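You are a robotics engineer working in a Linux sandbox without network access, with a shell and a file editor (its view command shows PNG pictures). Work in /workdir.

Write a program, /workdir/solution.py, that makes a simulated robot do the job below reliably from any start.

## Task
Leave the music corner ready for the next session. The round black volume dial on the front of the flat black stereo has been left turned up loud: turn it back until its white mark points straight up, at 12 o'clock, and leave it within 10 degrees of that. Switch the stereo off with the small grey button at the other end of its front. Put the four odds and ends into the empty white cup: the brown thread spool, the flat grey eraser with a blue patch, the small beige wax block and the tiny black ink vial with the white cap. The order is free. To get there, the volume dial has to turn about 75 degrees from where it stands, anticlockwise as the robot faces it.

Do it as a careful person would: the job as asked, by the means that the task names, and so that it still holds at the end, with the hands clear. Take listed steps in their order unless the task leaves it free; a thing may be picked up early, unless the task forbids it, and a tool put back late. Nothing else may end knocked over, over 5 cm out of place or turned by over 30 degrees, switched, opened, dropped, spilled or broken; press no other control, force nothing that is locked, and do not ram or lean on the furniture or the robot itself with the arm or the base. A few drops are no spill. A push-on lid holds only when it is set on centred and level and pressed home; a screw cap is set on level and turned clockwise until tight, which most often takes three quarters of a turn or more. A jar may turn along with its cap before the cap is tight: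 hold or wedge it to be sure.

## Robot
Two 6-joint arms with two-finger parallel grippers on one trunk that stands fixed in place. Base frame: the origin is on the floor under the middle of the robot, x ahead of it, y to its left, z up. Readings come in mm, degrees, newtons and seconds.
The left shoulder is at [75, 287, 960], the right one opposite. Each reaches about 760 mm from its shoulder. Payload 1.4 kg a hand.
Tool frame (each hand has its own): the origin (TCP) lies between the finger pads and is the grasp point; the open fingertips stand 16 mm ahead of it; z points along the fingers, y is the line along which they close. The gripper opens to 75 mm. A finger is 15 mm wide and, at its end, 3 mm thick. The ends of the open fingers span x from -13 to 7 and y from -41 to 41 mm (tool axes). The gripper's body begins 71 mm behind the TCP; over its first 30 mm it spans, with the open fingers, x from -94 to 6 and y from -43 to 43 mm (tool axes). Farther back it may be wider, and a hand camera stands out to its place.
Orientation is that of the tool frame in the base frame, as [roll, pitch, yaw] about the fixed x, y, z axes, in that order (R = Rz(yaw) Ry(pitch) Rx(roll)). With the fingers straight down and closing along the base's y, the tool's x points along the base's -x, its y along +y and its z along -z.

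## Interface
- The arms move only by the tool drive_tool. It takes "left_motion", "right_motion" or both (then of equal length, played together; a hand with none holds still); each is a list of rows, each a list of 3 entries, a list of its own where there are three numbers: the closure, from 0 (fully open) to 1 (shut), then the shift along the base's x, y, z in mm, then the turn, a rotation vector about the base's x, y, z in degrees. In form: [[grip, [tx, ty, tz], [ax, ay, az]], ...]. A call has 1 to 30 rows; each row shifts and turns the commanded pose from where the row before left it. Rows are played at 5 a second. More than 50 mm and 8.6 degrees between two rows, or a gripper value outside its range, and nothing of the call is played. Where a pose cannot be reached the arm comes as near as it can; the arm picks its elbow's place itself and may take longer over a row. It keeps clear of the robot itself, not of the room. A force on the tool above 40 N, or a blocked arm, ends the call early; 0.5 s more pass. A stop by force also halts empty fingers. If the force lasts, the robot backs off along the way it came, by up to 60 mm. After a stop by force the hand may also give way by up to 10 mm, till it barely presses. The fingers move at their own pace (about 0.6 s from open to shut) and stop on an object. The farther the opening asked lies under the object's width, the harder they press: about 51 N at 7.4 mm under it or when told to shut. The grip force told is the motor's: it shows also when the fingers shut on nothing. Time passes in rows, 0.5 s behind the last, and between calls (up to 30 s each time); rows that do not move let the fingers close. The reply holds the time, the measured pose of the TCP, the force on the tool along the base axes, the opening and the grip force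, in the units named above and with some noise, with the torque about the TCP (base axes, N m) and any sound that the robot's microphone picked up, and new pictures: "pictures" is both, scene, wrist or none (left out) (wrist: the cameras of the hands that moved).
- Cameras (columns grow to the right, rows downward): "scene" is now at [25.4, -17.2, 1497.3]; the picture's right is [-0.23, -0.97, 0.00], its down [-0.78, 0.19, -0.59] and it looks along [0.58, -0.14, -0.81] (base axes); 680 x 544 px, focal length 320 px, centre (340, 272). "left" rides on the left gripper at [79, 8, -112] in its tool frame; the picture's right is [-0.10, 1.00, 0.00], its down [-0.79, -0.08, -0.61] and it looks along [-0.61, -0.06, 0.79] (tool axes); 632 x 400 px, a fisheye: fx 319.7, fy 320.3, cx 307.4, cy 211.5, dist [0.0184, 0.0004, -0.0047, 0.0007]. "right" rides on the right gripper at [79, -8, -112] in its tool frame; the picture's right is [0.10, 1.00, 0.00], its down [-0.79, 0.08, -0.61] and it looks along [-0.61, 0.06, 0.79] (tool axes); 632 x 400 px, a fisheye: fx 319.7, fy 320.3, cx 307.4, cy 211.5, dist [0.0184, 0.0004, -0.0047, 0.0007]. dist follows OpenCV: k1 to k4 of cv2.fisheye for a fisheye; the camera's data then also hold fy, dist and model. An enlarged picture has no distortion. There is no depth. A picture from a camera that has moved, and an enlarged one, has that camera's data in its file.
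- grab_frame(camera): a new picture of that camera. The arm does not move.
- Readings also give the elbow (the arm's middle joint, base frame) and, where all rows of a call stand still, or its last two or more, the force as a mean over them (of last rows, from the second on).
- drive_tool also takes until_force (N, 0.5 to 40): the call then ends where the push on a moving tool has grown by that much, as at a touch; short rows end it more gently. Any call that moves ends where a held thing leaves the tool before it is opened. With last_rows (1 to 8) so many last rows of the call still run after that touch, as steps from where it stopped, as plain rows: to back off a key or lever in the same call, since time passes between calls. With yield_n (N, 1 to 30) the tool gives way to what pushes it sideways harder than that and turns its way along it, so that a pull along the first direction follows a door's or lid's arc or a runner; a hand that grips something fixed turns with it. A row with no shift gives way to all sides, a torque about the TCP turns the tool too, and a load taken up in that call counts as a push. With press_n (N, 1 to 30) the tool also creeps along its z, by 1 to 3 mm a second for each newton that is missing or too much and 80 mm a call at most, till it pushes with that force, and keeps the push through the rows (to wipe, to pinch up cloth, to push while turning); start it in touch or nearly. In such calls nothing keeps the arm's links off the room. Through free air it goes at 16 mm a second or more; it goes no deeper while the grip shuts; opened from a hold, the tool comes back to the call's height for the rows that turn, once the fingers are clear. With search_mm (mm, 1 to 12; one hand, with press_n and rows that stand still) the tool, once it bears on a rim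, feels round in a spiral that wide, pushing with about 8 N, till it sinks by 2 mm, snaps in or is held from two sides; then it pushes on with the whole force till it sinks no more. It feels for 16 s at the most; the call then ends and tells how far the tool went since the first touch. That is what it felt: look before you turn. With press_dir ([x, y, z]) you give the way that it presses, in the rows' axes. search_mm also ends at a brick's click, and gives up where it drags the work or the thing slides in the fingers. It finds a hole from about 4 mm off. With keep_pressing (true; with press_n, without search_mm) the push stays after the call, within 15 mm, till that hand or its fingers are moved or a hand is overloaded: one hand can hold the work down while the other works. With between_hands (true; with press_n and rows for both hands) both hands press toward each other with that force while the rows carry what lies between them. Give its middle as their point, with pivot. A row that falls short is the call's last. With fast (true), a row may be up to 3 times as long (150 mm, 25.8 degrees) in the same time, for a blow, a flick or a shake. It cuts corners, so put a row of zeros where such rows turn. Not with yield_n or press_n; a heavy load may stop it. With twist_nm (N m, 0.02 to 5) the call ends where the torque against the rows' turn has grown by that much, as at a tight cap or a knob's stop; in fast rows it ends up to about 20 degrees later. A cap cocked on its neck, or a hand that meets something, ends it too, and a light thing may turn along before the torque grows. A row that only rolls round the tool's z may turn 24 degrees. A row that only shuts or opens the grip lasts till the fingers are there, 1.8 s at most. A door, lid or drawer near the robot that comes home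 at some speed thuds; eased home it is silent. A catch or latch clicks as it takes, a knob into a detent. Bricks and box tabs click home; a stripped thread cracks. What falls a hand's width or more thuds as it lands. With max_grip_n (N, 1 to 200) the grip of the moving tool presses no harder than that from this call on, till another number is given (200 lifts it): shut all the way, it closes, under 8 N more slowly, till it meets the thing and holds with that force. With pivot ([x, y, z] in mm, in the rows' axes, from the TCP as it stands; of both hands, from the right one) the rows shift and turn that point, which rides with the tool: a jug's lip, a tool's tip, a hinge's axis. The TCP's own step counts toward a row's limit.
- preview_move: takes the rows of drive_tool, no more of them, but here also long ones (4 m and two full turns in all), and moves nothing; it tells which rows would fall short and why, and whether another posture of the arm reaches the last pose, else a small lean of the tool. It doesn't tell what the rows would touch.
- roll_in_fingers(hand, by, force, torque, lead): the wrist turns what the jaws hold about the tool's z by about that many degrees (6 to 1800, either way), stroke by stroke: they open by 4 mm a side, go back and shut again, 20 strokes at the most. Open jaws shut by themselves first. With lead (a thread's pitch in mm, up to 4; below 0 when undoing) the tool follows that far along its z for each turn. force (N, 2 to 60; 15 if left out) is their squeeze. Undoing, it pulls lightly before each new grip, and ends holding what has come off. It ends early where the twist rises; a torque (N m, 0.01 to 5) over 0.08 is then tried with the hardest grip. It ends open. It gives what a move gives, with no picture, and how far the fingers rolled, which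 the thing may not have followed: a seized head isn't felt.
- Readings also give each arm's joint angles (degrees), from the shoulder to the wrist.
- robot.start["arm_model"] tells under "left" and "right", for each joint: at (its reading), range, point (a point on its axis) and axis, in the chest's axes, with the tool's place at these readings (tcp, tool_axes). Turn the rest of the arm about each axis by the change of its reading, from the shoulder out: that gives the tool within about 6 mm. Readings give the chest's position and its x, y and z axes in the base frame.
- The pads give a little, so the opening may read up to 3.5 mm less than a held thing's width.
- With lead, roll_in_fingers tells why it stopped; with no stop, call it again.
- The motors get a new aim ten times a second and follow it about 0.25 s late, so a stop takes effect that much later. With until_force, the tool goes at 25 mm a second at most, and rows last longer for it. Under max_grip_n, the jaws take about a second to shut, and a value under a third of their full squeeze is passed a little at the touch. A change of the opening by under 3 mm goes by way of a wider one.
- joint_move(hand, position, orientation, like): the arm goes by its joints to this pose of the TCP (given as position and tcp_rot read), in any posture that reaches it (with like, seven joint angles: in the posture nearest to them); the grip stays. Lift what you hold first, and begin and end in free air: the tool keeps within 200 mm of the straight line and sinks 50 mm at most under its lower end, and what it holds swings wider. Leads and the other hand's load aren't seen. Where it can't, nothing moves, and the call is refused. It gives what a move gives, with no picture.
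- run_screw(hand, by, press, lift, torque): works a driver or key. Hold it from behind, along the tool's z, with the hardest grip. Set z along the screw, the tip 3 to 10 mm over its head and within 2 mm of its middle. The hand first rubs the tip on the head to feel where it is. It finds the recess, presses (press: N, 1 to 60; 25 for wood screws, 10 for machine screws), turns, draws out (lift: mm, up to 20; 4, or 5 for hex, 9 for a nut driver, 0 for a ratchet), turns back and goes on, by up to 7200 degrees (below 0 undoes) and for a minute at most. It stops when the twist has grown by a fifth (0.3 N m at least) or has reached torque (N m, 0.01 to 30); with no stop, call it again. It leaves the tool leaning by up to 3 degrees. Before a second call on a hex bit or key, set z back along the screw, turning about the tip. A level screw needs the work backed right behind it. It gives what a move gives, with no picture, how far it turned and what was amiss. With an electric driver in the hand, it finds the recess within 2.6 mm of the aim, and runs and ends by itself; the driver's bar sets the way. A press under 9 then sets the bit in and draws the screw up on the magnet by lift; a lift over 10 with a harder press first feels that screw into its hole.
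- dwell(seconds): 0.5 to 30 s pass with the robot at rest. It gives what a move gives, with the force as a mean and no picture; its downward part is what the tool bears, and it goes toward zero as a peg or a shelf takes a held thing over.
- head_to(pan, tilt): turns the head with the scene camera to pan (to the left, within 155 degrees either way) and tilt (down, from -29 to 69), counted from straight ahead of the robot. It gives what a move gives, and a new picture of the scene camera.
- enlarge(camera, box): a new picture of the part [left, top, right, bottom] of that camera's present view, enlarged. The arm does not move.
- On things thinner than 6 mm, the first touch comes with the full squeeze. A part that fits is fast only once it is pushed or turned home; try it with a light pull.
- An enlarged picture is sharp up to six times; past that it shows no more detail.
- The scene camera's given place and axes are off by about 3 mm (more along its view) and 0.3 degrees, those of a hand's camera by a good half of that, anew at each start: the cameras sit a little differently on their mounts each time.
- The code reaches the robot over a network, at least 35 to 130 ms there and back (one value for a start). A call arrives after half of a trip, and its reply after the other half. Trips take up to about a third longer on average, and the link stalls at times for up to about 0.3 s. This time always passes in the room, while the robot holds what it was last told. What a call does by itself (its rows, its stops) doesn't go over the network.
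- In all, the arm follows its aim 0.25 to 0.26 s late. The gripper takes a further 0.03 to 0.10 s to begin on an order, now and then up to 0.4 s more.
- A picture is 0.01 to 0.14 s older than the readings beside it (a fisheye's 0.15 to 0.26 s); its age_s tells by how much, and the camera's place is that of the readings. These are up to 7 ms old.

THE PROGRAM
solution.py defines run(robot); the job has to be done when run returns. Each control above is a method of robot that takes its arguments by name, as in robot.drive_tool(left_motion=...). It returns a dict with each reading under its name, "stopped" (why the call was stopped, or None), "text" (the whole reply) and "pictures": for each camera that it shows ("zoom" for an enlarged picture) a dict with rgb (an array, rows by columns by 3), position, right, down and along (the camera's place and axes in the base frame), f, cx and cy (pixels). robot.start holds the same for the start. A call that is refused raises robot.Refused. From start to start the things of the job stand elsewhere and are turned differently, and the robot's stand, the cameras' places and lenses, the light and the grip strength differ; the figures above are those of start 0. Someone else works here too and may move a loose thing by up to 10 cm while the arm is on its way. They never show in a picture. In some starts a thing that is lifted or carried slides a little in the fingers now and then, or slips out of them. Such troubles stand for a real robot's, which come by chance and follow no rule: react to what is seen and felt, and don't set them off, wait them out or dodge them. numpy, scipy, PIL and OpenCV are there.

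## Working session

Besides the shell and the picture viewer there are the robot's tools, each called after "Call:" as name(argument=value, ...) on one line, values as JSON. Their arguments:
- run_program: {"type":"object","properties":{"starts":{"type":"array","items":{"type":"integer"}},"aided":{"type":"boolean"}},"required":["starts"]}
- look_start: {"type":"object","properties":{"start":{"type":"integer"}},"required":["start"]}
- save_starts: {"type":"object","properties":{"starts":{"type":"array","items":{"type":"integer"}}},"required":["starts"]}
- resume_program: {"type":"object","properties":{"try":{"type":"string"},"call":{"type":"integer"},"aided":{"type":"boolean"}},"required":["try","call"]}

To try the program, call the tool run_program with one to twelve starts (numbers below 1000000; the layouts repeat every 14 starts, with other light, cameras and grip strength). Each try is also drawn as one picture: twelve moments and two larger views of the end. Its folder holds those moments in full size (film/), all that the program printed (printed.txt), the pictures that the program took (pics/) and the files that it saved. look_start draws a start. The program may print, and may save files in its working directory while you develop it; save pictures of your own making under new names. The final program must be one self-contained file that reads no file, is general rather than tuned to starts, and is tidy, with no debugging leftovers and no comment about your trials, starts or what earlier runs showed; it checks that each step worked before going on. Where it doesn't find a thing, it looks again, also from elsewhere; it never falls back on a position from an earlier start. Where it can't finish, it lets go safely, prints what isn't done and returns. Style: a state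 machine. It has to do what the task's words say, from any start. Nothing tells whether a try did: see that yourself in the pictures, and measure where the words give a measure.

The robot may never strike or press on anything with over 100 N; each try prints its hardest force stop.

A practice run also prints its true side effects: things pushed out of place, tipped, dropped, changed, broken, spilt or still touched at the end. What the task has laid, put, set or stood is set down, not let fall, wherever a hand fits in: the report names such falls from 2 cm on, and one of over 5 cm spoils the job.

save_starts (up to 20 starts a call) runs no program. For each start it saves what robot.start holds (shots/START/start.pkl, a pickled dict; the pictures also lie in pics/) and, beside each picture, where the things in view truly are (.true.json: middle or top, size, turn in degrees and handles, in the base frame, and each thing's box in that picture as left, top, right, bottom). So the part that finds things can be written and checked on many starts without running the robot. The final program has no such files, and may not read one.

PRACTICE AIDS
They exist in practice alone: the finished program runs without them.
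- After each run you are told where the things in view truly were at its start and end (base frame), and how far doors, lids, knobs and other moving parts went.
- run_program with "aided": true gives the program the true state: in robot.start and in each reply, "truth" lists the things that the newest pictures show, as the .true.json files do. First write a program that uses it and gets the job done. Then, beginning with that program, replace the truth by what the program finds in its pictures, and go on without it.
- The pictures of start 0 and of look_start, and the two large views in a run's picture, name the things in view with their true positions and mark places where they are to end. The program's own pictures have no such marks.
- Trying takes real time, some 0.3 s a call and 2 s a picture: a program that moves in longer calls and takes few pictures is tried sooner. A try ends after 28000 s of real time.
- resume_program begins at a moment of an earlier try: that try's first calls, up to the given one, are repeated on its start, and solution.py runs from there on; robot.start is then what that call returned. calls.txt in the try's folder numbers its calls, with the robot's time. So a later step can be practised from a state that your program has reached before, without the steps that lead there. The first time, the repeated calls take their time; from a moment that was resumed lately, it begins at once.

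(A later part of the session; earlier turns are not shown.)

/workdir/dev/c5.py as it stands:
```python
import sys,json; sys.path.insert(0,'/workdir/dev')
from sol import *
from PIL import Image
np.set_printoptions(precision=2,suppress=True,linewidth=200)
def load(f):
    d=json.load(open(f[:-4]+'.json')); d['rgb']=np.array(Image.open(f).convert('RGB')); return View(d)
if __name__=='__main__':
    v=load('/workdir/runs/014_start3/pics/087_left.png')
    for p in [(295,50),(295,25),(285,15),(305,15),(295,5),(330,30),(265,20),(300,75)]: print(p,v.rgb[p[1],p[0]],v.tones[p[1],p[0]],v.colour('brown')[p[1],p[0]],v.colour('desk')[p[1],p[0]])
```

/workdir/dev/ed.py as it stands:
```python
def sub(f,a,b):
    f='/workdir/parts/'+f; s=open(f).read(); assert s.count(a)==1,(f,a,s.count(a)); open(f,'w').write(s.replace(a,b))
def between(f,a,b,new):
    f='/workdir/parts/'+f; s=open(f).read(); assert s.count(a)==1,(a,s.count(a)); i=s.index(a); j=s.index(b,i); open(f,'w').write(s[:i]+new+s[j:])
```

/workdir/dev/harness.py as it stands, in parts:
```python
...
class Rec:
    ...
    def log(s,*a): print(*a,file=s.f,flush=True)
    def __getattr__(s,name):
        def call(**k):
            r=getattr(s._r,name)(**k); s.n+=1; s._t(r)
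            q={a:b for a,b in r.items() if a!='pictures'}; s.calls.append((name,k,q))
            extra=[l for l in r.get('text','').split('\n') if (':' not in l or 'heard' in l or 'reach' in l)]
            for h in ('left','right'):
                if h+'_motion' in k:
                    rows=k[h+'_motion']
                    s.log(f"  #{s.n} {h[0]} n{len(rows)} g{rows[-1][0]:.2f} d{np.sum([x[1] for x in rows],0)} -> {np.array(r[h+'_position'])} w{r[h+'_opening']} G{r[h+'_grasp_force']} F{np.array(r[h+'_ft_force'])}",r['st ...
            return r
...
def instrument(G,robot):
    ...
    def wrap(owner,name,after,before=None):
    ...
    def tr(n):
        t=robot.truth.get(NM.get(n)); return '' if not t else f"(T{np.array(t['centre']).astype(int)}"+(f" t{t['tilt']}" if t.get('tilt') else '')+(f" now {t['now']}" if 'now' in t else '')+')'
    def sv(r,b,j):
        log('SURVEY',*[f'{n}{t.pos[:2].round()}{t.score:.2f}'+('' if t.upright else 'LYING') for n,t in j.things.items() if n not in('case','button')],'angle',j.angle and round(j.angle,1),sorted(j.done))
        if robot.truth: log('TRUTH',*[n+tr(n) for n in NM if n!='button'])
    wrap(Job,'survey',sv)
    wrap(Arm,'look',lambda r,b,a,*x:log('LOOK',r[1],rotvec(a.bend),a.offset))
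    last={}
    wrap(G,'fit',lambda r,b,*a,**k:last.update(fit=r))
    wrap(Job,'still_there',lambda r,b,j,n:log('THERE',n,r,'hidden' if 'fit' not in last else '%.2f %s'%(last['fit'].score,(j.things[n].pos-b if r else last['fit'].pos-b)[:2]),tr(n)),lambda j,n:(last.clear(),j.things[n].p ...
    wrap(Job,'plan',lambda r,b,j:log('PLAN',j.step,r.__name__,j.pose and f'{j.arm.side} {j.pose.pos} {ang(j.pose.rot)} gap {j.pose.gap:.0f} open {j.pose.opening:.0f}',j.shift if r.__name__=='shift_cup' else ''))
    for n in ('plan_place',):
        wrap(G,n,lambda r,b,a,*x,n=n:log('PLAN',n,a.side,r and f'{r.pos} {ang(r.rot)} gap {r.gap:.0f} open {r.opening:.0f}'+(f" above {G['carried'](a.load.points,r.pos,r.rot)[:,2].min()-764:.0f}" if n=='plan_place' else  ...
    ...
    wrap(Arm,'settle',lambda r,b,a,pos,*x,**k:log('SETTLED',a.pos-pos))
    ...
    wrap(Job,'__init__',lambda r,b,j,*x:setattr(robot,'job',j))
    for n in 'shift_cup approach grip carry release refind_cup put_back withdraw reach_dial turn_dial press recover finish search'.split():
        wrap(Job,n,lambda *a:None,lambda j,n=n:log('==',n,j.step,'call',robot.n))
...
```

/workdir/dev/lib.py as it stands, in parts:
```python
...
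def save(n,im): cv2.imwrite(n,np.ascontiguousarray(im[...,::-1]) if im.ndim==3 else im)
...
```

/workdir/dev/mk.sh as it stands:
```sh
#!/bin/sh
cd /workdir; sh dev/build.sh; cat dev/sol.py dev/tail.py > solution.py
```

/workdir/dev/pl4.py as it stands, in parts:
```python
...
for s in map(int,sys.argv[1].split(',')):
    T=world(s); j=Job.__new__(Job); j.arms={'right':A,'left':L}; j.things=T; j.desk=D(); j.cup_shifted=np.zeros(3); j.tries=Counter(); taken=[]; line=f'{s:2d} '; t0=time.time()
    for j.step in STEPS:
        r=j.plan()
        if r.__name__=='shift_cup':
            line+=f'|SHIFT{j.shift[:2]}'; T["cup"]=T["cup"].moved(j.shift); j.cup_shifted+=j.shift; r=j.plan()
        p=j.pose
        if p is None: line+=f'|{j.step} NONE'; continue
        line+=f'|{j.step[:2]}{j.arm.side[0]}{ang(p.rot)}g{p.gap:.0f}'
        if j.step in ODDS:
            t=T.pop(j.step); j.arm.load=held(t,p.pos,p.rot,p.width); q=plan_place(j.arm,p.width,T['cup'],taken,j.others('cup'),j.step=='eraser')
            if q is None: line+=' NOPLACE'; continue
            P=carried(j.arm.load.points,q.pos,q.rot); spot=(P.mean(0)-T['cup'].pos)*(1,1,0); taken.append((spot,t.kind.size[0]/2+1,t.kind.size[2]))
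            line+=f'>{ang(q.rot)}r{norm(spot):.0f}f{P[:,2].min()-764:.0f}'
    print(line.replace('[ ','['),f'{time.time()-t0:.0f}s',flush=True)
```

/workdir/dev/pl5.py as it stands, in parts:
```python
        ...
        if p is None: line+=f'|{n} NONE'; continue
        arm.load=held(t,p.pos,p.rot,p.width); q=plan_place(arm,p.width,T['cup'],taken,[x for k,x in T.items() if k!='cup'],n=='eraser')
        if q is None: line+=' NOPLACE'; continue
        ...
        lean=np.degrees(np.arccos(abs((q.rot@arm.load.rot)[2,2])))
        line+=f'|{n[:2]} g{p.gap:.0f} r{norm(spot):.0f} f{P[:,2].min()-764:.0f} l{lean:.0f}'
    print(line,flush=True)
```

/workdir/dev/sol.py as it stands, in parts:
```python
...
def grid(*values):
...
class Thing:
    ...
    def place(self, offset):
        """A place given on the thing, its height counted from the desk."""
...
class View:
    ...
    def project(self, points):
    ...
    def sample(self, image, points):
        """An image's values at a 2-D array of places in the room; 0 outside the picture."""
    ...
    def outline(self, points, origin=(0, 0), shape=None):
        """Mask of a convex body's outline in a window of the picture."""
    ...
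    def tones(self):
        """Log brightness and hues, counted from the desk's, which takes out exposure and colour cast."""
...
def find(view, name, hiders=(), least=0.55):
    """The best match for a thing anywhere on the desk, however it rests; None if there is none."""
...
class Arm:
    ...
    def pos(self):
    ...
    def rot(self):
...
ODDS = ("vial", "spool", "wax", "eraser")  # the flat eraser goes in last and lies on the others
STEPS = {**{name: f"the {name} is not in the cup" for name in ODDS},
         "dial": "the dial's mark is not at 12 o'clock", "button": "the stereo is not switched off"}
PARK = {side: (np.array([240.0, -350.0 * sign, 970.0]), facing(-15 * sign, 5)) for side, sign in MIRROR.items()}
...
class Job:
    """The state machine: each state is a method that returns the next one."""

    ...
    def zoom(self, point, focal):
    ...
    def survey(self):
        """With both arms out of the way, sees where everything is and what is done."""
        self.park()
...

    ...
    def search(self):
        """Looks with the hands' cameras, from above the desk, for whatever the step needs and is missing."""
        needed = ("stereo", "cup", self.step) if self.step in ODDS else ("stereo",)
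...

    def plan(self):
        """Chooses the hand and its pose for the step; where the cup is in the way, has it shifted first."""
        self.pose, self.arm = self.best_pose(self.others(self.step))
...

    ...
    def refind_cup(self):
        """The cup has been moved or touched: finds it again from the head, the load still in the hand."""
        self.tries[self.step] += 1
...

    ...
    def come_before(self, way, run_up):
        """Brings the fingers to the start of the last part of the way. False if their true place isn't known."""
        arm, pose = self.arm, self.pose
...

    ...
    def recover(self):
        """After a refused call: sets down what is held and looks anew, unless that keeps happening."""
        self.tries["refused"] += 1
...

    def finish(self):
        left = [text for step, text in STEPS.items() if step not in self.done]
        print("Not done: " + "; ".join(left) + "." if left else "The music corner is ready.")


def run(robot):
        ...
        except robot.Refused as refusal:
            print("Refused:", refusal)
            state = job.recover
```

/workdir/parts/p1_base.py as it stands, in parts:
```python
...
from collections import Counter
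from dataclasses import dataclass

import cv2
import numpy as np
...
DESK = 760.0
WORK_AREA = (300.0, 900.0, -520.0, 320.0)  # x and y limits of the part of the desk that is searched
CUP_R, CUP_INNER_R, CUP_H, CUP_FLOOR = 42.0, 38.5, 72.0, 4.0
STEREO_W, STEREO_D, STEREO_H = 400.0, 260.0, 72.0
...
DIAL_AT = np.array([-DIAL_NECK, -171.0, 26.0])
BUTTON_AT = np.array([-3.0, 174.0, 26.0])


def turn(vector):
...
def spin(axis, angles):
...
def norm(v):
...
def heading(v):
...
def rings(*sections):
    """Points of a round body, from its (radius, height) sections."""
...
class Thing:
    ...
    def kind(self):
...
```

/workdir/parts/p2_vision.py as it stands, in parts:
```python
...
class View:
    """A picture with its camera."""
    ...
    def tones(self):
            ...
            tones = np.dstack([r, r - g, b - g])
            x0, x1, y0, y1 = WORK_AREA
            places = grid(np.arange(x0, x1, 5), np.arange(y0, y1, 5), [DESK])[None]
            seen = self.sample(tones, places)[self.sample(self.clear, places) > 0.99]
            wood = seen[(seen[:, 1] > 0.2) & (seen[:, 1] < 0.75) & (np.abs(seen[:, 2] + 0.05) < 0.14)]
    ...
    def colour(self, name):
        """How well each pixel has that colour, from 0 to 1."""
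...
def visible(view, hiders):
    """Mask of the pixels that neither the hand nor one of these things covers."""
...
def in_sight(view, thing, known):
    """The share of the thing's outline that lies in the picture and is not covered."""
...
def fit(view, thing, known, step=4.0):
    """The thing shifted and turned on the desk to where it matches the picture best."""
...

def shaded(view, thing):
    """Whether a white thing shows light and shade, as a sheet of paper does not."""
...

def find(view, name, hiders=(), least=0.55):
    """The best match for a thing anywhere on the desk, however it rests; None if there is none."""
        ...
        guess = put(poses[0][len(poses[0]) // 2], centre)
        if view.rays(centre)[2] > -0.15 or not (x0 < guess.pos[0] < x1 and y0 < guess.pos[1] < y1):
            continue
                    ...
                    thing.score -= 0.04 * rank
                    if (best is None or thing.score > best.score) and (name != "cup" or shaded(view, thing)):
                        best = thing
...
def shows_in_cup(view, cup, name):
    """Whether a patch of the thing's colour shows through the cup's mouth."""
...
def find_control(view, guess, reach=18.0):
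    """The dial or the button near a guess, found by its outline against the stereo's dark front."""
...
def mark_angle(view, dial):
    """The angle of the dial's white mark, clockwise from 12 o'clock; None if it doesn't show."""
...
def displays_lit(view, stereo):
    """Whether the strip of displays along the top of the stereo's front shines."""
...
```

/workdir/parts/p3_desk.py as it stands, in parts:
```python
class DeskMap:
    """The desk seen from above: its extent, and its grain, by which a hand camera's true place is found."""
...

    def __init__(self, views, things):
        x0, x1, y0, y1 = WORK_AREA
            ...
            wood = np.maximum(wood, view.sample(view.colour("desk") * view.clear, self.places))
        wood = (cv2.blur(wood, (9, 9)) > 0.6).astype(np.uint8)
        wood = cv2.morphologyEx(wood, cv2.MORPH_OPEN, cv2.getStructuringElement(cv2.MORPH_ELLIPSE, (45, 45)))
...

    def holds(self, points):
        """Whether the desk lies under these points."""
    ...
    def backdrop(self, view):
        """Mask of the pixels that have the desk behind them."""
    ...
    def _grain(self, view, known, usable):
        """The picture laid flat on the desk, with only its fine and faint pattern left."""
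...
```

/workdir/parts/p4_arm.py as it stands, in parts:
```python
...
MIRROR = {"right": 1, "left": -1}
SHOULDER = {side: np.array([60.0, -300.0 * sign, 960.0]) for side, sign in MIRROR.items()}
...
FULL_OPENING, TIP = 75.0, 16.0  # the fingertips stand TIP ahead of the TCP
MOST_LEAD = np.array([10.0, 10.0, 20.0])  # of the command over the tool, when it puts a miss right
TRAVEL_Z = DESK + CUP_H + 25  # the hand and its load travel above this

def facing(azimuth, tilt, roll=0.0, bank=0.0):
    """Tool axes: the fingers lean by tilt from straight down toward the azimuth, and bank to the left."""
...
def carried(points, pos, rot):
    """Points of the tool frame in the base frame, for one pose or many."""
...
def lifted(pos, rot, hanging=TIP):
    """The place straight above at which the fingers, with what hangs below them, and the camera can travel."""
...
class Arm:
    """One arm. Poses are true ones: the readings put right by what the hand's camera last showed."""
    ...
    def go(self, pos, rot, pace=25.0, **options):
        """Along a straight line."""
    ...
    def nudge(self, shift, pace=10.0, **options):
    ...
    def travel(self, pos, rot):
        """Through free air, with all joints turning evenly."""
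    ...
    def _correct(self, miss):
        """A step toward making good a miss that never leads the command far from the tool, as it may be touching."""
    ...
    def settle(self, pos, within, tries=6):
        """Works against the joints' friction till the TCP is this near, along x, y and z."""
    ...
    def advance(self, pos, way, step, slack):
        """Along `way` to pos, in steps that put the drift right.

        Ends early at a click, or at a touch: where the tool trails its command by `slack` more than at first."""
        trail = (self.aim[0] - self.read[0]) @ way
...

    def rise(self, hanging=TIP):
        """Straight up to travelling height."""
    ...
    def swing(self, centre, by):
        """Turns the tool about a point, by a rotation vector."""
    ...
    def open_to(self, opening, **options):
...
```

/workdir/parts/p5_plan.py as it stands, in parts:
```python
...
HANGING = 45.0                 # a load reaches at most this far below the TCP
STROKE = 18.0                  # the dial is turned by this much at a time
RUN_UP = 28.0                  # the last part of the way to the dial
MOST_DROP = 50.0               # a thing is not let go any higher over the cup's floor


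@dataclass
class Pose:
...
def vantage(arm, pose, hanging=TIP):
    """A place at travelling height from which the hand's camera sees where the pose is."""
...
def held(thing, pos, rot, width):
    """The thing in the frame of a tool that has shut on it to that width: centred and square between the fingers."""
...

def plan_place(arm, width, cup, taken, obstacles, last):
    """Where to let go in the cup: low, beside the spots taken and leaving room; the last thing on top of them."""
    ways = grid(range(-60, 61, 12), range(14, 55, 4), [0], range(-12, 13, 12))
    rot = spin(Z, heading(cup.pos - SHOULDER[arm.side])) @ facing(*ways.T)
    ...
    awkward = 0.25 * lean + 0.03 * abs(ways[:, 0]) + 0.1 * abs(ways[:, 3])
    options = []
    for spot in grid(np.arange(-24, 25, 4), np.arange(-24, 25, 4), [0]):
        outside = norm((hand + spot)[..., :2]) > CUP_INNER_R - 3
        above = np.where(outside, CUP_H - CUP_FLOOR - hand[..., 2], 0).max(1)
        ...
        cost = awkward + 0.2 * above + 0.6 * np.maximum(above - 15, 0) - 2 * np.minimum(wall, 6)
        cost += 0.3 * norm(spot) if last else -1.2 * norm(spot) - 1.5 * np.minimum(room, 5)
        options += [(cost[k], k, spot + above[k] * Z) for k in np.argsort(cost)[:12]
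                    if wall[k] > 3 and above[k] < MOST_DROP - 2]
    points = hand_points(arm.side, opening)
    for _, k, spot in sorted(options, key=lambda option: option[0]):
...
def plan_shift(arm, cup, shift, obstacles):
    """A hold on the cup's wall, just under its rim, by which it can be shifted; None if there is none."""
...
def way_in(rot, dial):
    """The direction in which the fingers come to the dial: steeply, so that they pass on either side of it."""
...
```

```bash
cd /workdir; grep -c "heard: click" runs/015_*/log.txt | tr '\n' ' '; cat > dev/c7.py <<'E'
from c5 import *
import glob
def zooms(d,lo,hi): return [f for f in sorted(glob.glob(d+'/pics/*zoom.png')) if lo<json.load(open(f[:-4]+'.json'))['f']<hi]
def stat(v,t):
    m=v.outline(t.points)>0.5; return np.percentile(v.tones[m],(25,50),0).T.ravel()
if __name__=='__main__':
  ims=[]
  for d in sorted(glob.glob('/workdir/runs/01[2-5]*')):
    W=zooms(d,600,800); line=d[-12:]
    for k,f in enumerate((W[0],W[-1])):
        v=load(f); st=find(v,'stereo',least=0.4); case=Thing('case',st.place((130,0,36)),st.rot); cup=find(v,'cup',[case],0.6)
        strip=grid([0],np.arange(-190,100),np.arange(48,68)); L=v.sample(v.rgb.max(-1),(st.place(np.zeros(3))+strip@st.rot.T)[None])
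        line+=f' | lit {(L>200).mean():.3f} p97 {np.percentile(L,97):.0f}'
        for n in (ODDS if k else ['eraser']):
            t=find(v,n,[case]+([cup] if cup else []),0.4)
            if t:
                line+=f' {n[:2]}{t.pos[:2].astype(int)}{t.score:.2f}'+(str(stat(v,t)[1::2]) if n=='eraser' else '')
                if n=='eraser': c=v.project(t.pos).astype(int); ims.append(cv2.resize(cv2.getRectSubPix(v.rgb,(70,70),(float(c[0]),float(c[1]))),None,fx=2,fy=2))
    print(line)
  while len(ims)%9: ims.append(ims[0]*0)
  Image.fromarray(np.vstack([np.hstack(ims[i:i+9]) for i in range(0,len(ims),9)]).astype(np.uint8)).save('o.png')
E
cd dev; python3 c7.py | tr -s ' '
```

```text
runs/015_start101/log.txt:1 runs/015_start102/log.txt:1 runs/015_start103/log.txt:1 runs/015_start104/log.txt:1 runs/015_start106/log.txt:1 runs/015_start107/log.txt:1 runs/015_start108/log.txt:1 runs/015_start110/log.txt:1 s/012_start2 | lit 0.203 p97 255 er[ 630 -240]0.80[ 0.8 -0.34 0.18] | lit 0.202 p97 255 wa[521 147]0.57
s/013_start1 | lit 0.194 p97 254 er[ 644 -200]0.86[ 0.76 -0.34 0.18] | lit 0.000 p97 33 sp[538 20]0.89
s/013_start4 | lit 0.194 p97 255 er[ 613 -199]0.72[ 0.77 -0.35 0.18] | lit 0.000 p97 40 sp[383 325]0.53 wa[512 144]0.50
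s/014_start0 | lit 0.199 p97 255 er[ 672 -191]0.92[ 0.71 -0.35 0.21] | lit 0.000 p97 47 sp[776 301]0.44
s/014_start3 | lit 0.200 p97 252 er[ 667 -171]0.81[ 0.77 -0.36 0.19] | lit 0.000 p97 40 sp[601 3]0.84
s/014_start7 | lit 0.204 p97 255 er[ 709 -249]0.87[ 0.82 -0.38 0.18] | lit 0.000 p97 57 sp[500 200]0.46 wa[352 310]0.41
015_start101 | lit 0.210 p97 255 er[ 675 -173]0.83[ 0.87 -0.33 0.17] | lit 0.000 p97 48 sp[430 328]0.57
015_start102 | lit 0.204 p97 254 er[ 609 -197]0.77[ 0.92 -0.35 0.19] | lit 0.000 p97 42 sp[635 293]0.40
015_start103 | lit 0.204 p97 255 er[ 610 -235]0.89[ 0.73 -0.35 0.19] | lit 0.000 p97 34 sp[394 320]0.63 wa[550 117]0.44
015_start104 | lit 0.190 p97 255 er[ 580 -284]0.88[ 0.77 -0.36 0.19] | lit 0.000 p97 42 sp[512 215]0.47
015_start106 | lit 0.194 p97 255 er[ 714 -175]0.94[ 0.74 -0.37 0.21] | lit 0.000 p97 50 er[ 404 -453]0.82[ 0.3 -0.43 0.61]
015_start107 | lit 0.196 p97 251 er[ 640 -313]0.89[ 0.89 -0.36 0.18] | lit 0.000 p97 39
015_start108 | lit 0.168 p97 255 er[ 712 -333]0.95[ 0.76 -0.41 0.2 ] | lit 0.000 p97 61
015_start110 | lit 0.198 p97 255 er[ 611 -346]0.87[ 0.82 -0.35 0.2 ] | lit 0.000 p97 40 sp[394 317]0.60 wa[401 263]0.48
```

View /workdir/dev/o.png

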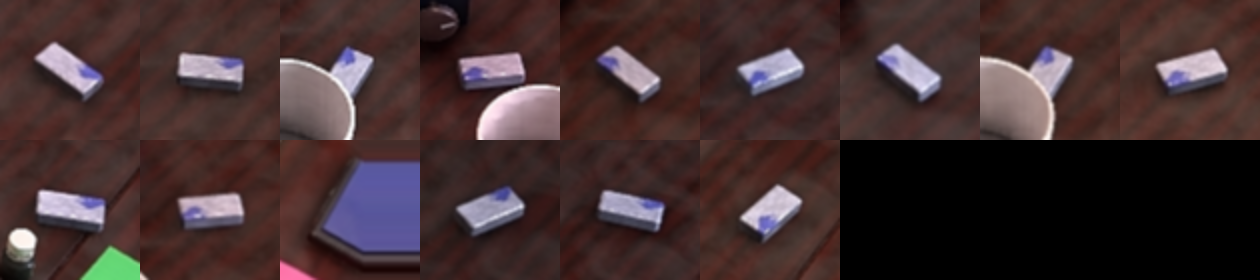

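```bash
cd /workdir/dev; cp -r ../parts /tmp/parts_015; python3 - <<'E'
from ed import *
f='p2_vision.py'
between(f,'def shaded(view, thing):','def find(view','''def plausible(view, thing):
    """Tells the cup from white paper, by its light and shade, and the eraser from things that are blue all over."""
    inside = view.outline(thing.points) > 0.5
    if thing.name == "cup":
        inside &= cv2.erode(view.colour("white"), np.ones((5, 5), np.uint8)) > 0.5
        return inside.any() and np.ptp(np.percentile(view.tones[inside, 0], (15, 85))) > 0.15
    return thing.name != "eraser" or np.median(view.tones[inside, 2]) < 0.42


''')
sub(f,'def find(view, name, hiders=(), least=0.55):','def find(view, name, desk, hiders, least):')
sub(f,'''    x0, x1, y0, y1 = WORK_AREA

    def put''','''
    def put''')
sub(f,'''not (x0 < guess.pos[0] < x1 and y0 < guess.pos[1] < y1):''','''not desk.holds(guess.pos):''')
sub(f,'''(name != "cup" or shaded(view, thing)):''','''plausible(view, thing):''')
f='p3_desk.py'
between(f,'    def __init__(self, views, things):','        wood = (cv2.blur','''    def __init__(self, view):
        x0, x1, y0, y1 = WORK_AREA
        xs, ys = np.arange(x0, x1, self.CELL), np.arange(y0, y1, self.CELL)
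        self.places = grid(xs, ys, [DESK]).reshape(len(xs), len(ys), 3)
        self.grain = np.zeros((len(xs), len(ys), 2), np.float32)
        wood = view.sample(view.colour("desk"), self.places)
''')
sub(f,'''    def holds(self, points):''','''    def learn(self, view, things):
        grain, usable = self._grain(view, visible(view, things), True)
        self.grain[usable] = grain[usable]

    def holds(self, points):''')
f='p4_arm.py'
between(f,'''        Ends early at a click, or at a touch''','''    def rise''','''        Ends early at a click, or at a touch: where the tool stays behind while its command goes on by `slack`."""
        behind = -STICKING
        for _ in range(24):
            miss = pos - self.pos
            if miss @ way < 1.2 or behind > slack:
                break
            ahead = np.clip(miss @ way, 2.5, step)
            moved = self.nudge(ahead * way + self._correct(miss - (miss @ way) * way))
            if not moved or "click" in self.reply["text"]:
                break
            gained = (miss - (pos - self.pos)) @ way
            behind = 0.0 if gained > 0.6 * ahead else behind + ahead - gained

''')
sub(f,'''TRAVEL_Z =''','''STICKING = 6.0  # the joints may hold this much longer when a move begins
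TRAVEL_Z =''')
f='p5_plan.py'
sub(f,'''MOST_DROP = 50.0               # a thing is not let go any higher over the cup's floor
''','')
sub(f,'''    options = []
    for spot in grid(np.arange(-24, 25, 4), np.arange(-24, 25, 4), [0]):
''','''    options, spots = [], grid(np.arange(-24, 25, 3), np.arange(-24, 25, 3), [0])
    spots = spots[norm(spots) < 25]
    free = np.min([CUP_INNER_R - norm(spots)] + [norm(spots - other) - radius for other, radius, _ in taken], 0)
    for spot in spots:
''')
sub(f,'''        cost += 0.3 * norm(spot) if last else -1.2 * norm(spot) - 1.5 * np.minimum(room, 5)
        options += [(cost[k], k, spot + above[k] * Z) for k in np.argsort(cost)[:12]
                    if wall[k] > 3 and above[k] < MOST_DROP - 2]
''','''        room_left = np.minimum(free, norm(spots - spot) - arm.load.kind.size[0] / 2).max()
        cost += 0.3 * norm(spot) if last else -2.2 * room_left - 3 * np.minimum(room, 6)
        options += [(cost[k], k, spot + above[k] * Z) for k in np.argsort(cost)[:12] if wall[k] > 3]
''')
E
cat > ../parts/p6_job.py <<'E'


# ---------------------------------------------------------------- the job

ODDS = ("wax", "spool", "vial", "eraser")  # the tallest goes in first; the flat eraser lies on the others
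STEPS = {**{name: f"the {name} is not in the cup" for name in ODDS},
         "dial": "the dial's mark is not at 12 o'clock", "button": "the stereo is not switched off"}
PLANNERS = {"dial": (plan_pinch, ["right"]), "button": (plan_press, ["left"]),
            **{name: (plan_pick, ["right", "left"]) for name in ODDS}}
PARK = {side: (np.array([240.0, -350.0 * sign, 970.0]), facing(-15 * sign, 5)) for side, sign in MIRROR.items()}
LOOKOUTS = (("right", 25), ("right", -5), ("right", 50), ("left", -20), ("left", -45))  # hand and azimuth
GRIP_N = 20.0
GOOD_GAP, FAIR_GAP = 10.0, 6.0  # between the hand and what it is not to touch
SHIFTS = (16.0, 27.0, 38.0)  # how far from its place the cup may go when it is in the way
DEEP_ENOUGH = 16.0  # a thing is let go only when it reaches this far into the cup
DIAL_TOLERANCE, BACKLASH = 4.0, 0.5
MOST_TRIES = 8


def gap_of(pose):
    return pose.gap if pose else 0.0


class Job:
    """The state machine: each state is a method that returns the next one."""

    def __init__(self, robot):
        self.robot = robot
        self.arms = {side: Arm(robot, side) for side in MIRROR}
        self.scene = self.desk = None
        self.things = {}   # what stands on the desk, by name
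        self.missed = {}   # where a hand's camera looked for a thing in vain
        self.spots = {}    # what is in the cup: its place there, its radius and its height
        self.blocked = []  # the same for places in the cup where the present load met something
        self.cup_home = self.cup_left = None  # the cup's own place, and where the robot last left it
        self.angle = None  # of the dial's mark
        self.done, self.tries, self.put_off = set(), Counter(), Counter()
        self.step = self.arm = self.pose = self.origin = self.shift = None

    # Looking.

    def park(self):
        for side, arm in self.arms.items():
            if norm(arm.pos - PARK[side][0]) > 30:
                arm.travel(*PARK[side])
                if norm(arm.aim[0] - arm.read[0]) > 14:
                    arm.aim = arm.read

    def zoom(self, point, focal):
        """An enlarged view from the head, with this focal length."""
        half = np.array(self.scene.clear.shape[::-1]) / 2
        reach = half * self.scene.focal[0] / focal
        middle = np.clip(self.scene.project(point), reach, 2 * half - reach)
        box = [int(round(edge)) for edge in (*(middle - reach), *(middle + reach))]
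        return View(self.robot.enlarge(camera="scene", box=box)["pictures"]["zoom"])

    def others(self, *names):
        return [thing for name, thing in self.things.items() if name not in ("stereo", *names)]

    def seek(self, name, *views):
        """Notes where the first of these views that shows the thing has it. False if none does."""
        hiders = [self.things[big] for big in ("case", "cup") if big in self.things and big != name]
        least = 0.4 if name == "stereo" else 0.72 if name in self.done else 0.6
        thing = next(filter(None, (find(view, name, self.desk, hiders, least) for view in views)), None)
        if thing is None:
            return False
        self.things[name] = thing
        self.done.discard(name)
        self.spots.pop(name, None)
        if name == "stereo":
            for part, at in (("case", CASE_AT), ("dial", DIAL_AT), ("button", BUTTON_AT)):
                self.things[part] = Thing(part, thing.place(at), thing.rot)
        if name == "cup":
            if self.cup_left is None or norm(thing.pos - self.cup_left) > 25:  # someone else has put it there
                self.cup_home = thing.pos
            self.cup_left = thing.pos
        return True

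    def close_up(self, name):
        """Takes a control's place from an enlarged view, and gives that view."""
        view = self.zoom(self.things[name].pos, 1900)
        found = find_control(view, self.things[name])
        if found.score > 0.25:
            self.things[name] = found
        return view

    def look(self):
        return self.arm.look(self.desk, self.others())

    def sight(self, name):
        """The thing as the hand's camera has it. None if it seems moved, unless the head saw it there again."""
        view, located = self.look()
        thing = self.things[name]
        nearer = [other for other in self.others(name) if norm(other.pos - view.pos) < norm(thing.pos - view.pos)]
        known = visible(view, nearer) * self.desk.backdrop(view)
        if in_sight(view, thing, known) < 0.45:
            return thing
        seen = fit(view, thing, known)
        if seen.score < 0.5 or norm(seen.pos - thing.pos) > (9 if located else 16):
            before, self.missed[name] = self.missed.get(name, np.inf), thing.pos
            return thing if norm(before - thing.pos) < 5 else None
        return seen.moved((thing.pos - seen.pos) / 2) if located else seen

    def come_over(self, name, height, hanging=TIP):
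        """Brings the TCP to this height over its planned pose at a thing. False if the thing has been moved."""
        arm, pose = self.arm, self.pose
        offset = pose.pos - self.things[name].pos
        seen = arm.travel(vantage(arm, pose, hanging), pose.rot) and self.sight(name)
        if not seen:
            return False
        hover = (seen.pos + offset) * (1, 1, 0) + height * Z
        seen = arm.go(lifted(hover, pose.rot, hanging), pose.rot) and arm.go(hover, pose.rot) and self.sight(name)
        if not seen:
            return False
        self.things[name], pose.pos = seen, seen.pos + offset
        arm.settle(pose.pos * (1, 1, 0) + (height - 3) * Z, (1.8, 1.8, 8))
        return True

    def open_over(self, name):
        self.arm.open_to(self.pose.opening)
        return self.come_over(name, self.things[name].points[:, 2].max() + TIP + 10)

    def holding(self):
        return self.arm.opening > self.origin.width - 6

    # States that look and decide.

    def survey(self):
        """With both arms out of the way, sees where everything is and what is done."""
        self.park()
        self.scene = View(self.robot.head_to(pan=-7, tilt=52)["pictures"]["scene"])
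        wide = self.zoom((580, -70, DESK), 700)
        self.things, self.desk, middle = {}, DeskMap(wide), (570, -150, DESK)
        if self.seek("stereo", wide):
            stereo = self.things["stereo"]
            middle = stereo.place((-140, -200, 0))
            self.angle = mark_angle(self.close_up("dial"), self.things["dial"])
            tolerance = DIAL_TOLERANCE + (2 if "dial" in self.done else 0)
            self.done -= {"dial", "button"}
            if self.angle is not None and abs(self.angle) < tolerance:
                self.done.add("dial")
            if not displays_lit(wide, stereo):
                self.done.add("button")
        close = self.zoom(middle, 1150)
        for name in ("cup", *ODDS):
            self.seek(name, close, wide)
        for view in (wide, close):
            self.desk.learn(view, self.others())
        return self.choose

    def choose(self):
        left = [step for step in STEPS if step not in self.done and self.tries[step] < MOST_TRIES]
        if not left:
            return self.finish
        self.step = min(left, key=self.put_off.__getitem__)
        self.tries[self.step] += 1
        return self.search

    def search(self):
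        """Looks with the hands' cameras, from above the desk, for whatever the step needs and is missing."""
        needed = ("stereo", "cup", self.step) if self.step in ODDS else ("stereo",)
        in_cup = False
        for side, azimuth in LOOKOUTS:
            missing = [name for name in needed if name not in self.things]
            if not missing:
                break
            self.arm = self.arms[side]
            self.arm.travel(SHOULDER[side] + spin(Z, azimuth) @ (430, 0, -10), facing(azimuth, 10))
            view, _ = self.look()
            for name in missing:
                self.seek(name, view)
            if self.step in missing and "cup" in self.things:
                in_cup = in_cup or shows_in_cup(view, self.things["cup"], self.step)
            self.park()
        if all(name in self.things for name in needed):
            return self.plan
        if in_cup and self.step not in self.things:
            self.done.add(self.step)
        return self.postpone

    def postpone(self):
        """Lets the other steps go first: they may clear the view or the way."""
        self.put_off[self.step] += 1
        self.tries[self.step] += 1
        return self.survey

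    def plan(self):
        """Chooses the hand and its pose for the step; where the cup is in the way, has it shifted first."""
        if self.step == "button":
            self.close_up("button")
        planner, sides = PLANNERS[self.step]
        self.pose = None
        for side in sides:
            pose_among = partial(planner, self.arms[side], self.things[self.step])
            pose = pose_among(self.others(self.step))
            if gap_of(pose) < GOOD_GAP and "cup" in self.things:
                self.shift = self.best_shift(pose_among, max(gap_of(pose) + 3, FAIR_GAP))
                if self.shift is not None:
                    return self.shift_cup
            if gap_of(pose) > gap_of(self.pose):
                self.pose, self.arm = pose, self.arms[side]
            if gap_of(self.pose) >= FAIR_GAP:
                break
        if self.pose is None or (self.pose.gap < FAIR_GAP and not self.put_off[self.step]):
            return self.postpone
        return {"dial": self.reach_dial, "button": self.press}.get(self.step, self.approach)

    # Making room.

    def shift_hold(self, shift):
        """The pose and the arm by which the cup can be shifted so, or None."""
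        for arm in self.arms.values():
            pose = plan_shift(arm, self.things["cup"], shift, self.others("cup"))
            if pose:
                return pose, arm
        return None

    def best_shift(self, pose_among, least):
        """A small shift of the cup to a free place on the desk that widens the step's gap beyond least, or None."""
        cup, rest, best = self.things["cup"], self.others("cup", self.step), None
        for distance in SHIFTS:
            for shift in self.cup_home - cup.pos + spin(Z, range(0, 360, 30)) @ (distance, 0, 0):
                way = [cup.moved(shift * part) for part in (0.5, 1.0)]
                if (norm(shift) < 8 or not self.desk.holds(way[1].pos + rings((CUP_R + 10, 0))).all()
                        or min(at.distance(thing.points).min() for at in way for thing in self.others("cup")) < 10):
                    continue
                gap = gap_of(pose_among([way[1], *rest]))
                if gap > least and self.shift_hold(shift):
                    best, least = shift, gap
            if best is not None and least > GOOD_GAP + 3:
                break
        return best

    def shift_cup(self):
        pose, arm = self.pose, self.arm = self.shift_hold(self.shift)
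        if not self.open_over("cup"):
            return self.withdraw
        arm.advance(pose.pos, -Z, 12, 14)
        arm.open_to(0, max_grip_n=GRIP_N)
        if 1 < arm.opening < 12:
            start = arm.pos
            if arm.nudge(14 * Z) and arm.nudge(self.shift):
                arm.advance(start + self.shift - 2 * Z, -Z, 5, 6)
            self.cup_left = self.cup_left + (arm.pos - start) * (1, 1, 0)
        arm.open_to(pose.opening)
        return self.withdraw

    # States that put a thing into the cup.

    def approach(self):
        return self.grip if self.open_over(self.step) else self.withdraw

    def grip(self):
        arm, pose = self.arm, self.pose
        arm.advance(pose.pos, -Z, 12, 14)
        arm.open_to(0, max_grip_n=GRIP_N)
        if not -7 < arm.opening - pose.width < 6:
            arm.open_to(pose.opening)
            return self.withdraw
        arm.load = held(self.things.pop(self.step), arm.pos, arm.rot, arm.opening)
        self.origin, self.blocked = Pose(arm.pos, arm.rot, pose.opening, width=arm.opening), []
        arm.rise(HANGING)
        return self.carry if self.holding() else self.withdraw

    def carry(self):
        arm, taken = self.arm, [*self.spots.values(), *self.blocked]
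        last = all(name in self.done for name in ODDS if name != self.step)
        pose = self.pose = plan_place(arm, self.origin.width, self.things["cup"], taken, self.others("cup"), last)
        if pose is None:
            return self.put_back
        hanging = -(arm.load.points @ pose.rot.T)[:, 2].min()
        arrived = self.come_over("cup", DESK + CUP_H + 12 + hanging, HANGING)
        if not self.holding():
            return self.withdraw
        return self.release if arrived else self.refind_cup

    def release(self):
        arm = self.arm
        arm.advance(self.pose.pos, -Z, 8, 11)
        if not self.holding():
            return self.withdraw
        points = carried(arm.load.points, arm.pos, arm.rot)
        spot, lowest = (points.mean(0) - self.things["cup"].pos) * (1, 1, 0), points[:, 2].min()
        if lowest > DESK + CUP_H - DEEP_ENOUGH / (2 if len(self.blocked) > 1 else 1):
            self.blocked.append((spot, 0, lowest - DESK - CUP_FLOOR))
            return self.refind_cup
        arm.open_to(self.pose.opening)
        self.done.add(self.step)
        size = arm.load.kind.size
        self.spots[self.step] = spot, size[0] / 2 + 1, size[2]
        return self.withdraw

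    def refind_cup(self):
        """The cup has been moved or touched: finds it again from the head, the load still in the hand."""
        self.tries[self.step] += 1
        self.arm.rise(HANGING)
        self.park()
        if not self.holding():
            return self.withdraw
        if self.tries[self.step] > MOST_TRIES or not self.seek("cup", self.zoom(self.things["cup"].pos, 1150)):
            return self.put_back
        return self.carry

    def put_back(self):
        arm, origin = self.arm, self.origin
        arm.rise(HANGING)
        arm.travel(lifted(origin.pos, origin.rot, HANGING), origin.rot)
        self.look()
        arm.go(origin.pos + 30 * Z, origin.rot)
        arm.advance(origin.pos, -Z, 8, 11)
        arm.open_to(origin.opening)
        return self.withdraw

    def withdraw(self):
        self.arm.load = None
        self.arm.rise()
        return self.survey

    # States that work the stereo.

    def come_before(self, way, run_up):
        """Brings the fingers to the start of the last part of the way. False if their true place isn't known."""
        arm, pose = self.arm, self.pose
        ready = pose.pos - run_up * way
        arm.open_to(pose.opening, max_grip_n=GRIP_N)
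        if not arm.travel(lifted(ready, pose.rot), pose.rot):
            return False
        located = self.look()[1]
        if not arm.go(ready + 15 * Z, pose.rot) or not (self.look()[1] or located):
            return False
        arm.go(ready, pose.rot)
        arm.settle(ready, (3, 3, 4))
        return True

    def strokes(self):
        count = int(abs(self.angle) / STROKE) + 1
        return [self.angle / count + np.sign(self.angle) * BACKLASH] * count

    def reach_dial(self):
        if self.angle is None:
            return self.postpone
        pose, dial = self.pose, self.things["dial"]
        start = spin(dial.rot[:, 0], self.strokes()[0] / 2)
        pose.pos, pose.rot = dial.pos + start @ (pose.pos - dial.pos), start @ pose.rot
        return self.turn_dial if self.come_before(way_in(pose.rot, dial), RUN_UP) else self.withdraw

    def turn_dial(self):
        arm, pose, dial = self.arm, self.pose, self.things["dial"]
        axis = dial.rot[:, 0]
        arm.advance(pose.pos, way_in(pose.rot, dial), 7, 10)
        for count, stroke in enumerate(self.strokes()):
            if count:
                arm.open_to(pose.opening)
                arm.swing(dial.pos, stroke * axis)
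                arm.settle(pose.pos, (3, 3, 3), tries=3)
            arm.open_to(0, max_grip_n=GRIP_N)
            if not -8 < arm.opening - pose.width < 4 or not arm.swing(dial.pos, -stroke * axis):
                break
        arm.open_to(pose.opening)
        arm.nudge(8 * Z - RUN_UP * way_in(arm.rot, dial))
        return self.withdraw

    def press(self):
        inward = self.things["button"].rot[:, 0]
        if self.come_before(inward, 20):
            self.arm.advance(self.pose.pos + 12 * inward, inward, 3, 9)
            self.arm.nudge(20 * Z - 25 * inward)
        return self.withdraw

    # States that end.

    def recover(self):
        """After a refused call: sets down what is held and looks anew, unless that keeps happening."""
        self.tries["refused"] += 1
        if self.tries["refused"] > MOST_TRIES:
            return self.finish
        for arm in self.arms.values():
            arm.aim = arm.read
        if self.arm is None:
            return self.survey
        return self.put_back if self.arm.load else self.withdraw

    def finish(self):
        left = [text for step, text in STEPS.items() if step not in self.done]
        print("Not done: " + "; ".join(left) + "." if left else "The music corner is ready.")


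def run(robot):
    job = Job(robot)
    state = job.survey
    while state:
        try:
            state = state()
        except robot.Refused as refusal:
            print("Refused:", refusal)
            state = job.recover
E
python3 - <<'E'
from ed import *
sub('p1_base.py','from dataclasses import dataclass\n','from dataclasses import dataclass\nfrom functools import partial\n')
sub('p1_base.py','''BUTTON_AT = np.array([-3.0, 174.0, 26.0])
''','''BUTTON_AT = np.array([-3.0, 174.0, 26.0])
CASE_AT = np.array([STEREO_D / 2, 0.0, STEREO_H / 2])
''')
s=open('harness.py').read()
a=s.index("    wrap(Job,'still_there'"); b=s.index("    wrap(Job,'plan'")
s=s[:a]+'''    wrap(Job,'sight',lambda r,b,j,n:log('THERE',n,'hidden' if 'fit' not in last else '%s %.2f %s'%(r is not None and r is not j.things[n],last['fit'].score,(last['fit'].pos-b)[:2]),'GONE' if r is None else '',tr(n)),lambda j,n:(last.clear(),j.things[n].pos.copy())[1])
'''+s[b:]
s=s.replace("'shift_cup approach","'postpone shift_cup approach").replace("j.pose and f'{j.arm.side}","r.__name__!='shift_cup' and j.pose and f'{j.arm.side}")
open('harness.py','w').write(s)
s=open('pl4.py').read()
s=s.replace("j.cup_shifted=np.zeros(3)","j.cup_home=T['cup'].pos; j.put_off=Counter(); j.close_up=lambda n:0").replace(" j.cup_shifted+=j.shift;","").replace("if r.__name__=='shift_cup':","while r.__name__=='shift_cup':").replace("        p=j.pose\n","        p=j.pose\n        if r.__name__=='postpone': line+='|POSTPONE'\n")
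s=s.replace("r{norm(spot):.0f}f","r{norm(spot):.0f}@{heading(spot):.0f}f")
open('pl4.py','w').write(s)
E
sh mk.sh; (python3 pl4.py 0,1,2,3,4,5,6 > /tmp/a.txt &  python3 pl4.py 7,8,9,10,11,12,13 > /tmp/b.txt; wait); cat /tmp/a.txt /tmp/b.txt | tr -s ' ' | sed 's/|bul.*g18//'
```

```text
 0 |war[-30 27 0]g42>[0 34 0]r18@0f2|spr[28 31 0]g46>[35 29 0]r15@-143f36|vir[22 31 0]g17>[71 34 0]r21@90f52|err[28 45 12]g11>[0 22 0]r6@-180f38|SHIFT[-0. -16.]|dir[-9 51 -5]g15 16s
 1 |war[26 16 0]g15>[29 17 0]r17@31f16|spr[9 27 0]g22>[65 22 0]r16@-112f34|vir[9 27 0]g39>[-30 32 12]r21@136f49|err[57 44 0]g28>[29 42 0]r0@-166f47|dir[0 48 0]g26 13s
 2 |war[13 27 0]g50>[26 34 0]r17@31f2|spr[51 27 0]g12>[2 25 0]r15@180f35|vir[9 27 0]g39>[-33 25 0]r20@-63f54|err[36 31 0]g33>[-21 26 0]r7@-117f39|dir[9 51 17]g14 13s
 3 |war[50 27 0]g28>[29 34 0]r17@31f2|SHIFT[-38. 0.]|spr[47 40 0]g10>[67 34 0]r16@-112f36|vir[7 27 0]g39>[-28 25 0]r21@135f54|err[36 43 0]g28>[31 42 0]r0@0f47|dir[0 56 29]g15 47s
 4 |war[1 27 0]g53>[31 34 0]r17@31f0|spr[33 27 0]g34>[-4 25 0]r15@-180f35|vir[9 27 0]g28>[-40 34 0]r20@-64f52|err[-18 24 6]g13>[-16 22 0]r7@-117f38|SHIFT[-0. -38.]|dir[-9 54 -17]g15 26s
 5 |war[57 27 0]g32>[25 34 0]r17@31f2|spr[46 27 0]g14>[1 25 0]r15@-180f35|vir[4 27 0]g39>[-34 25 0]r20@-63f54|err[-70 23 11]g16>[-22 18 0]r7@-117f37|dir[0 48 6]g17 12s
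 6 |war[-1 27 0]g33>[25 34 0]r17@31f2|SHIFT[14. -23.]|spr[-12 52 0]g16>[70 50 0]r19@-108f43|vir[7 27 0]g20>[-25 30 0]r19@141f51|err[68 35 0]g32>[22 34 0]r0@0f47|SHIFT[0. 31.]|dir[0 56 29]g15 25s
 7 |war[-12 27 0]g14>[18 34 0]r19@18f2|spr[4 31 0]g18>[78 30 0]r18@-99f39|vir[3 27 0]g39>[-17 26 0]r22@164f51|err[16 48 0]g17>[18 34 0]r0@-90f48|SHIFT[0. 16.]|dir[10 53 29]g13 16s
 8 |war[43 27 0]g21>[35 34 0]r17@31f2|spr[22 39 0]g18>[71 38 0]r19@-108f41|vir[12 27 0]g39>[-24 32 11]r19@143f48|err[10 48 0]g15>[23 34 0]r0@7f48|SHIFT[8. 14.]|dir[10 53 29]g16 12s
 9 |war[14 27 0]g38>[18 34 0]r19@18f2|spr[33 27 0]g46>[78 25 0]r18@-99f39|vir[9 27 0]g15>[-17 26 0]r22@164f51|err[-42 32 6]g14>[66 30 0]r7@153f38|SHIFT[-0. -27.]|dir[-9 50 -11]g15 22s
10 |war[-11 27 0]g43>[8 30 0]r18@9f8|spr[5 43 0]g18>[44 33 0]r17@-135f35|vir[7 27 0]g39>[56 30 0]r19@109f58|err[-20 48 0]g17>[20 34 0]r0@0f48|SHIFT[19. 33.]|dir[3 55 29]g15 14s
11 |war[-6 27 0]g17>[25 34 0]r17@31f2|spr[22 27 0]g12>[1 25 0]r15@180f35|vir[3 27 0]g39>[-34 25 0]r20@-63f54|err[21 32 0]g33>[-22 26 0]r7@-117f39|dir[0 49 11]g18 13s
12 |war[70 27 0]g31>[26 34 0]r17@31f2|spr[28 31 0]g33>[2 30 0]r15@-180f36|vir[4 27 0]g18>[-45 34 0]r20@-64f52|err[-52 32 0]g14>[-21 26 0]r7@-117f39|SHIFT[-0. -38.]|dir[-9 52 -11]g15 25s
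13 |war[-13 27 0]g56>[30 34 0]r17@31f0|spr[33 27 0]g44>[66 22 0]r16@-112f34|vir[15 32 0]g16>[-41 29 0]r21@135f51|err[11 27 0]g17>[-17 25 0]r7@-117f40|SHIFT[-0. -27.]|dir[-9 54 -17]g14 22s
```

```bash
cd /workdir/dev; python3 - <<'E'
from ed import *
f='p5_plan.py'
between(f,'def plan_place(','    ways = grid(range(-60, 61, 12)','''def plan_place(arm, width, cup, taken, obstacles):
    """Where to let go in the cup: low, near the load's own spot, and beside what is there or else on top of it."""
''')
between(f,'''    options, spots = [], grid''','''        outside =''','''    radius, bearing = SPOTS[arm.load.name]
    own = spin(Z, heading(cup.pos - SHOULDER["right"]) + bearing) @ (radius * X)
    options = []
    for spot in own + grid(np.arange(-15, 16, 3), np.arange(-15, 16, 3), [0]):
''')
between(f,'''        room_left =''','''        options +=''','''        cost += 1.2 * norm(spot - own) - 2 * np.minimum(room, 5)
''')
sub(f,'''RUN_UP = 28.0                  # the last part of the way to the dial
''','''RUN_UP = 28.0                  # the last part of the way to the dial
# Each thing's spot in the cup: how far from its middle, and which way as seen from the right shoulder.
SPOTS = {"wax": (18, 180), "spool": (19, 58), "vial": (20, -58), "eraser": (0, 0)}
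''')
f='p6_job.py'
sub(f,'''        last = all(name in self.done for name in ODDS if name != self.step)
''','')
sub(f,'''self.others("cup"), last)''','''self.others("cup"))''')
E
sed -i "s/,n=='eraser')/)/; s/r{norm(spot):.0f} f/r{norm(spot):.0f}@{heading(spot):.0f} {ang(q.rot)} f/" pl5.py; sed -i "s/,j.step=='eraser')/)/" pl4.py; sh mk.sh
(python3 pl5.py wax,spool,vial,eraser > /tmp/a.txt &  python3 pl5.py vial,spool,wax,eraser > /tmp/b.txt; wait); cat /tmp/a.txt /tmp/b.txt | tr -s ' ' | sed 's/ g[0-9]*//g'
```

```text
 0 |wa r15@-166 [11 17 0] f14 l10|sp r15@35 [35 33 0] f14 l2|vi r16@-47 [-36 34 0] f36 l2|er r0@0 [11 42 0] f47 l1
 1 |wa r18@-150 [29 14 0] f22 l2|sp r16@77 [77 34 0] f18 l6|vi r17@-33 [-30 29 0] f28 l2|er r0@-166 [29 42 0] f47 l2
 2 |wa r14@-159 [26 17 0] f14 l10|sp r17@73 [74 34 0] f18 l6|vi r16@-28 [-33 34 0] f22 l6|er r0@90 [26 29 0] f47 l2
 3 |wa r18@-151 [29 25 0] f24 l2|sp r16@87 [89 42 0] f21 l2|vi r15@-40 [-30 34 0] f22 l6|er r0@-90 [29 42 0] f47 l2
 4 |wa r15@-157 [19 14 0] f13 l14|sp r17@65 [67 34 0] f18 l6|vi r16@-37 [-40 34 0] f22 l6|er r0@0 [19 22 0] f47 l1
 5 |wa r15@-150 [25 14 0] f13 l14|sp r17@72 [73 34 0] f18 l6|vi r16@-29 [-34 34 0] f22 l6|er r0@175 [25 17 0] f47 l1
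 6 |wa r18@-155 [25 25 0] f24 l2|sp r14@68 [61 38 0] f19 l2|vi r17@-40 [-34 39 11] f35 l16|er r3@-90 [25 34 0] f47 l2
 7 |wa r15@-158 [18 14 0] f13 l14|sp r15@59 [54 34 0] f17 l2|vi r16@-54 [-41 34 0] f27 l6|er r0@-90 [18 34 0] f48 l14
 8 |wa r18@-156 [23 25 0] f24 l2|sp r14@66 [59 38 0] f19 l2|vi r17@-42 [-36 35 12] f36 l13|er r0@7 [23 34 0] f48 l14
 9 |wa r15@-158 [18 14 0] f13 l14|sp r17@64 [66 38 0] f17 l10|vi r16@-38 [-41 34 0] f22 l6|er r0@180 [18 29 0] f47 l1
10 |wa r18@-160 [20 25 0] f24 l2|sp r14@62 [56 42 0] f21 l2|vi r17@-45 [-39 35 12] f36 l13|er r0@0 [20 34 0] f48 l14
11 |wa r15@-150 [25 14 0] f13 l14|sp r17@72 [73 34 0] f18 l6|vi r16@-29 [-34 34 0] f22 l6|er r0@-166 [25 29 0] f47 l2
12 |wa r15@-163 [14 14 0] f13 l14|sp r16@69 [74 38 0] f18 l6|vi r15@-43 [-45 34 0] f22 l6|er r0@0 [14 29 0] f47 l2
13 |wa r15@-157 [18 13 0] f13 l14|sp r17@65 [66 38 0] f17 l10|vi r16@-38 [-41 33 0] f22 l2|er r0@0 [18 29 0] f47 l2
 0 |vi r14@-38 [-36 30 0] f18 l2|sp r19@70 [47 34 0] f44 l2|wa r18@-168 [11 25 0] f24 l2|er r0@0 [23 42 0] f47 l1
 1 |vi r13@-29 [-30 29 0] f18 l2|sp r16@88 [ 89 35 -12] f28 l13|wa r18@-150 [29 14 0] f22 l2|er r0@-166 [29 42 0] f47 l2
 2 |vi r13@-34 [-33 29 0] f18 l2|sp r16@94 [86 34 0] f18 l6|wa r18@-154 [38 26 0] f28 l2|er r0@90 [26 29 0] f47 l2
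 3 |vi r16@-25 [-18 34 0] f22 l6|sp r16@87 [89 42 0] f21 l2|wa r18@-151 [29 25 0] f24 l2|er r0@-90 [29 42 0] f47 l2
 4 |vi r14@-27 [-28 34 0] f18 l6|sp r19@77 [55 30 0] f45 l2|wa r18@-161 [19 25 0] f24 l2|er r0@0 [19 22 0] f47 l1
 5 |vi r13@-36 [-34 29 0] f18 l2|sp r16@93 [85 34 0] f18 l6|wa r18@-155 [37 26 0] f28 l2|er r0@175 [25 17 0] f47 l1
 6 |vi r16@-29 [-22 34 0] f22 l6|sp r16@82 [85 45 0] f22 l6|wa r18@-155 [25 25 0] f24 l2|er r0@0 [25 34 0] f47 l2
 7 |vi r14@-29 [-29 34 0] f19 l2|sp r19@76 [54 34 0] f44 l2|wa r18@-162 [18 26 0] f24 l2|er r0@-166 [30 34 0] f48 l14
 8 |vi r15@-32 [-24 38 0] f23 l10|sp r16@80 [83 45 0] f22 l6|wa r18@-156 [23 25 0] f24 l2|er r0@7 [23 34 0] f48 l14
 9 |vi r14@-29 [-29 34 0] f18 l6|sp r19@76 [54 30 0] f45 l2|wa r18@-162 [18 25 0] f24 l2|er r0@180 [18 29 0] f47 l1
10 |vi r15@-36 [-27 38 0] f23 l10|sp r19@78 [68 45 0] f41 l2|wa r18@-160 [20 25 0] f24 l2|er r0@180 [32 34 0] f48 l14
11 |vi r13@-36 [-34 29 0] f18 l2|sp r16@93 [85 34 0] f18 l6|wa r18@-155 [37 26 0] f28 l2|er r0@-90 [25 34 0] f47 l2
12 |vi r14@-34 [-33 30 0] f18 l2|sp r19@72 [50 34 0] f44 l2|wa r18@-166 [14 25 0] f24 l2|er r0@0 [14 34 0] f47 l2
13 |vi r14@-28 [-29 34 0] f19 l2|sp r19@77 [54 29 0] f45 l2|wa r18@-161 [18 25 0] f24 l2|er r0@0 [18 29 0] f47 l2
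```

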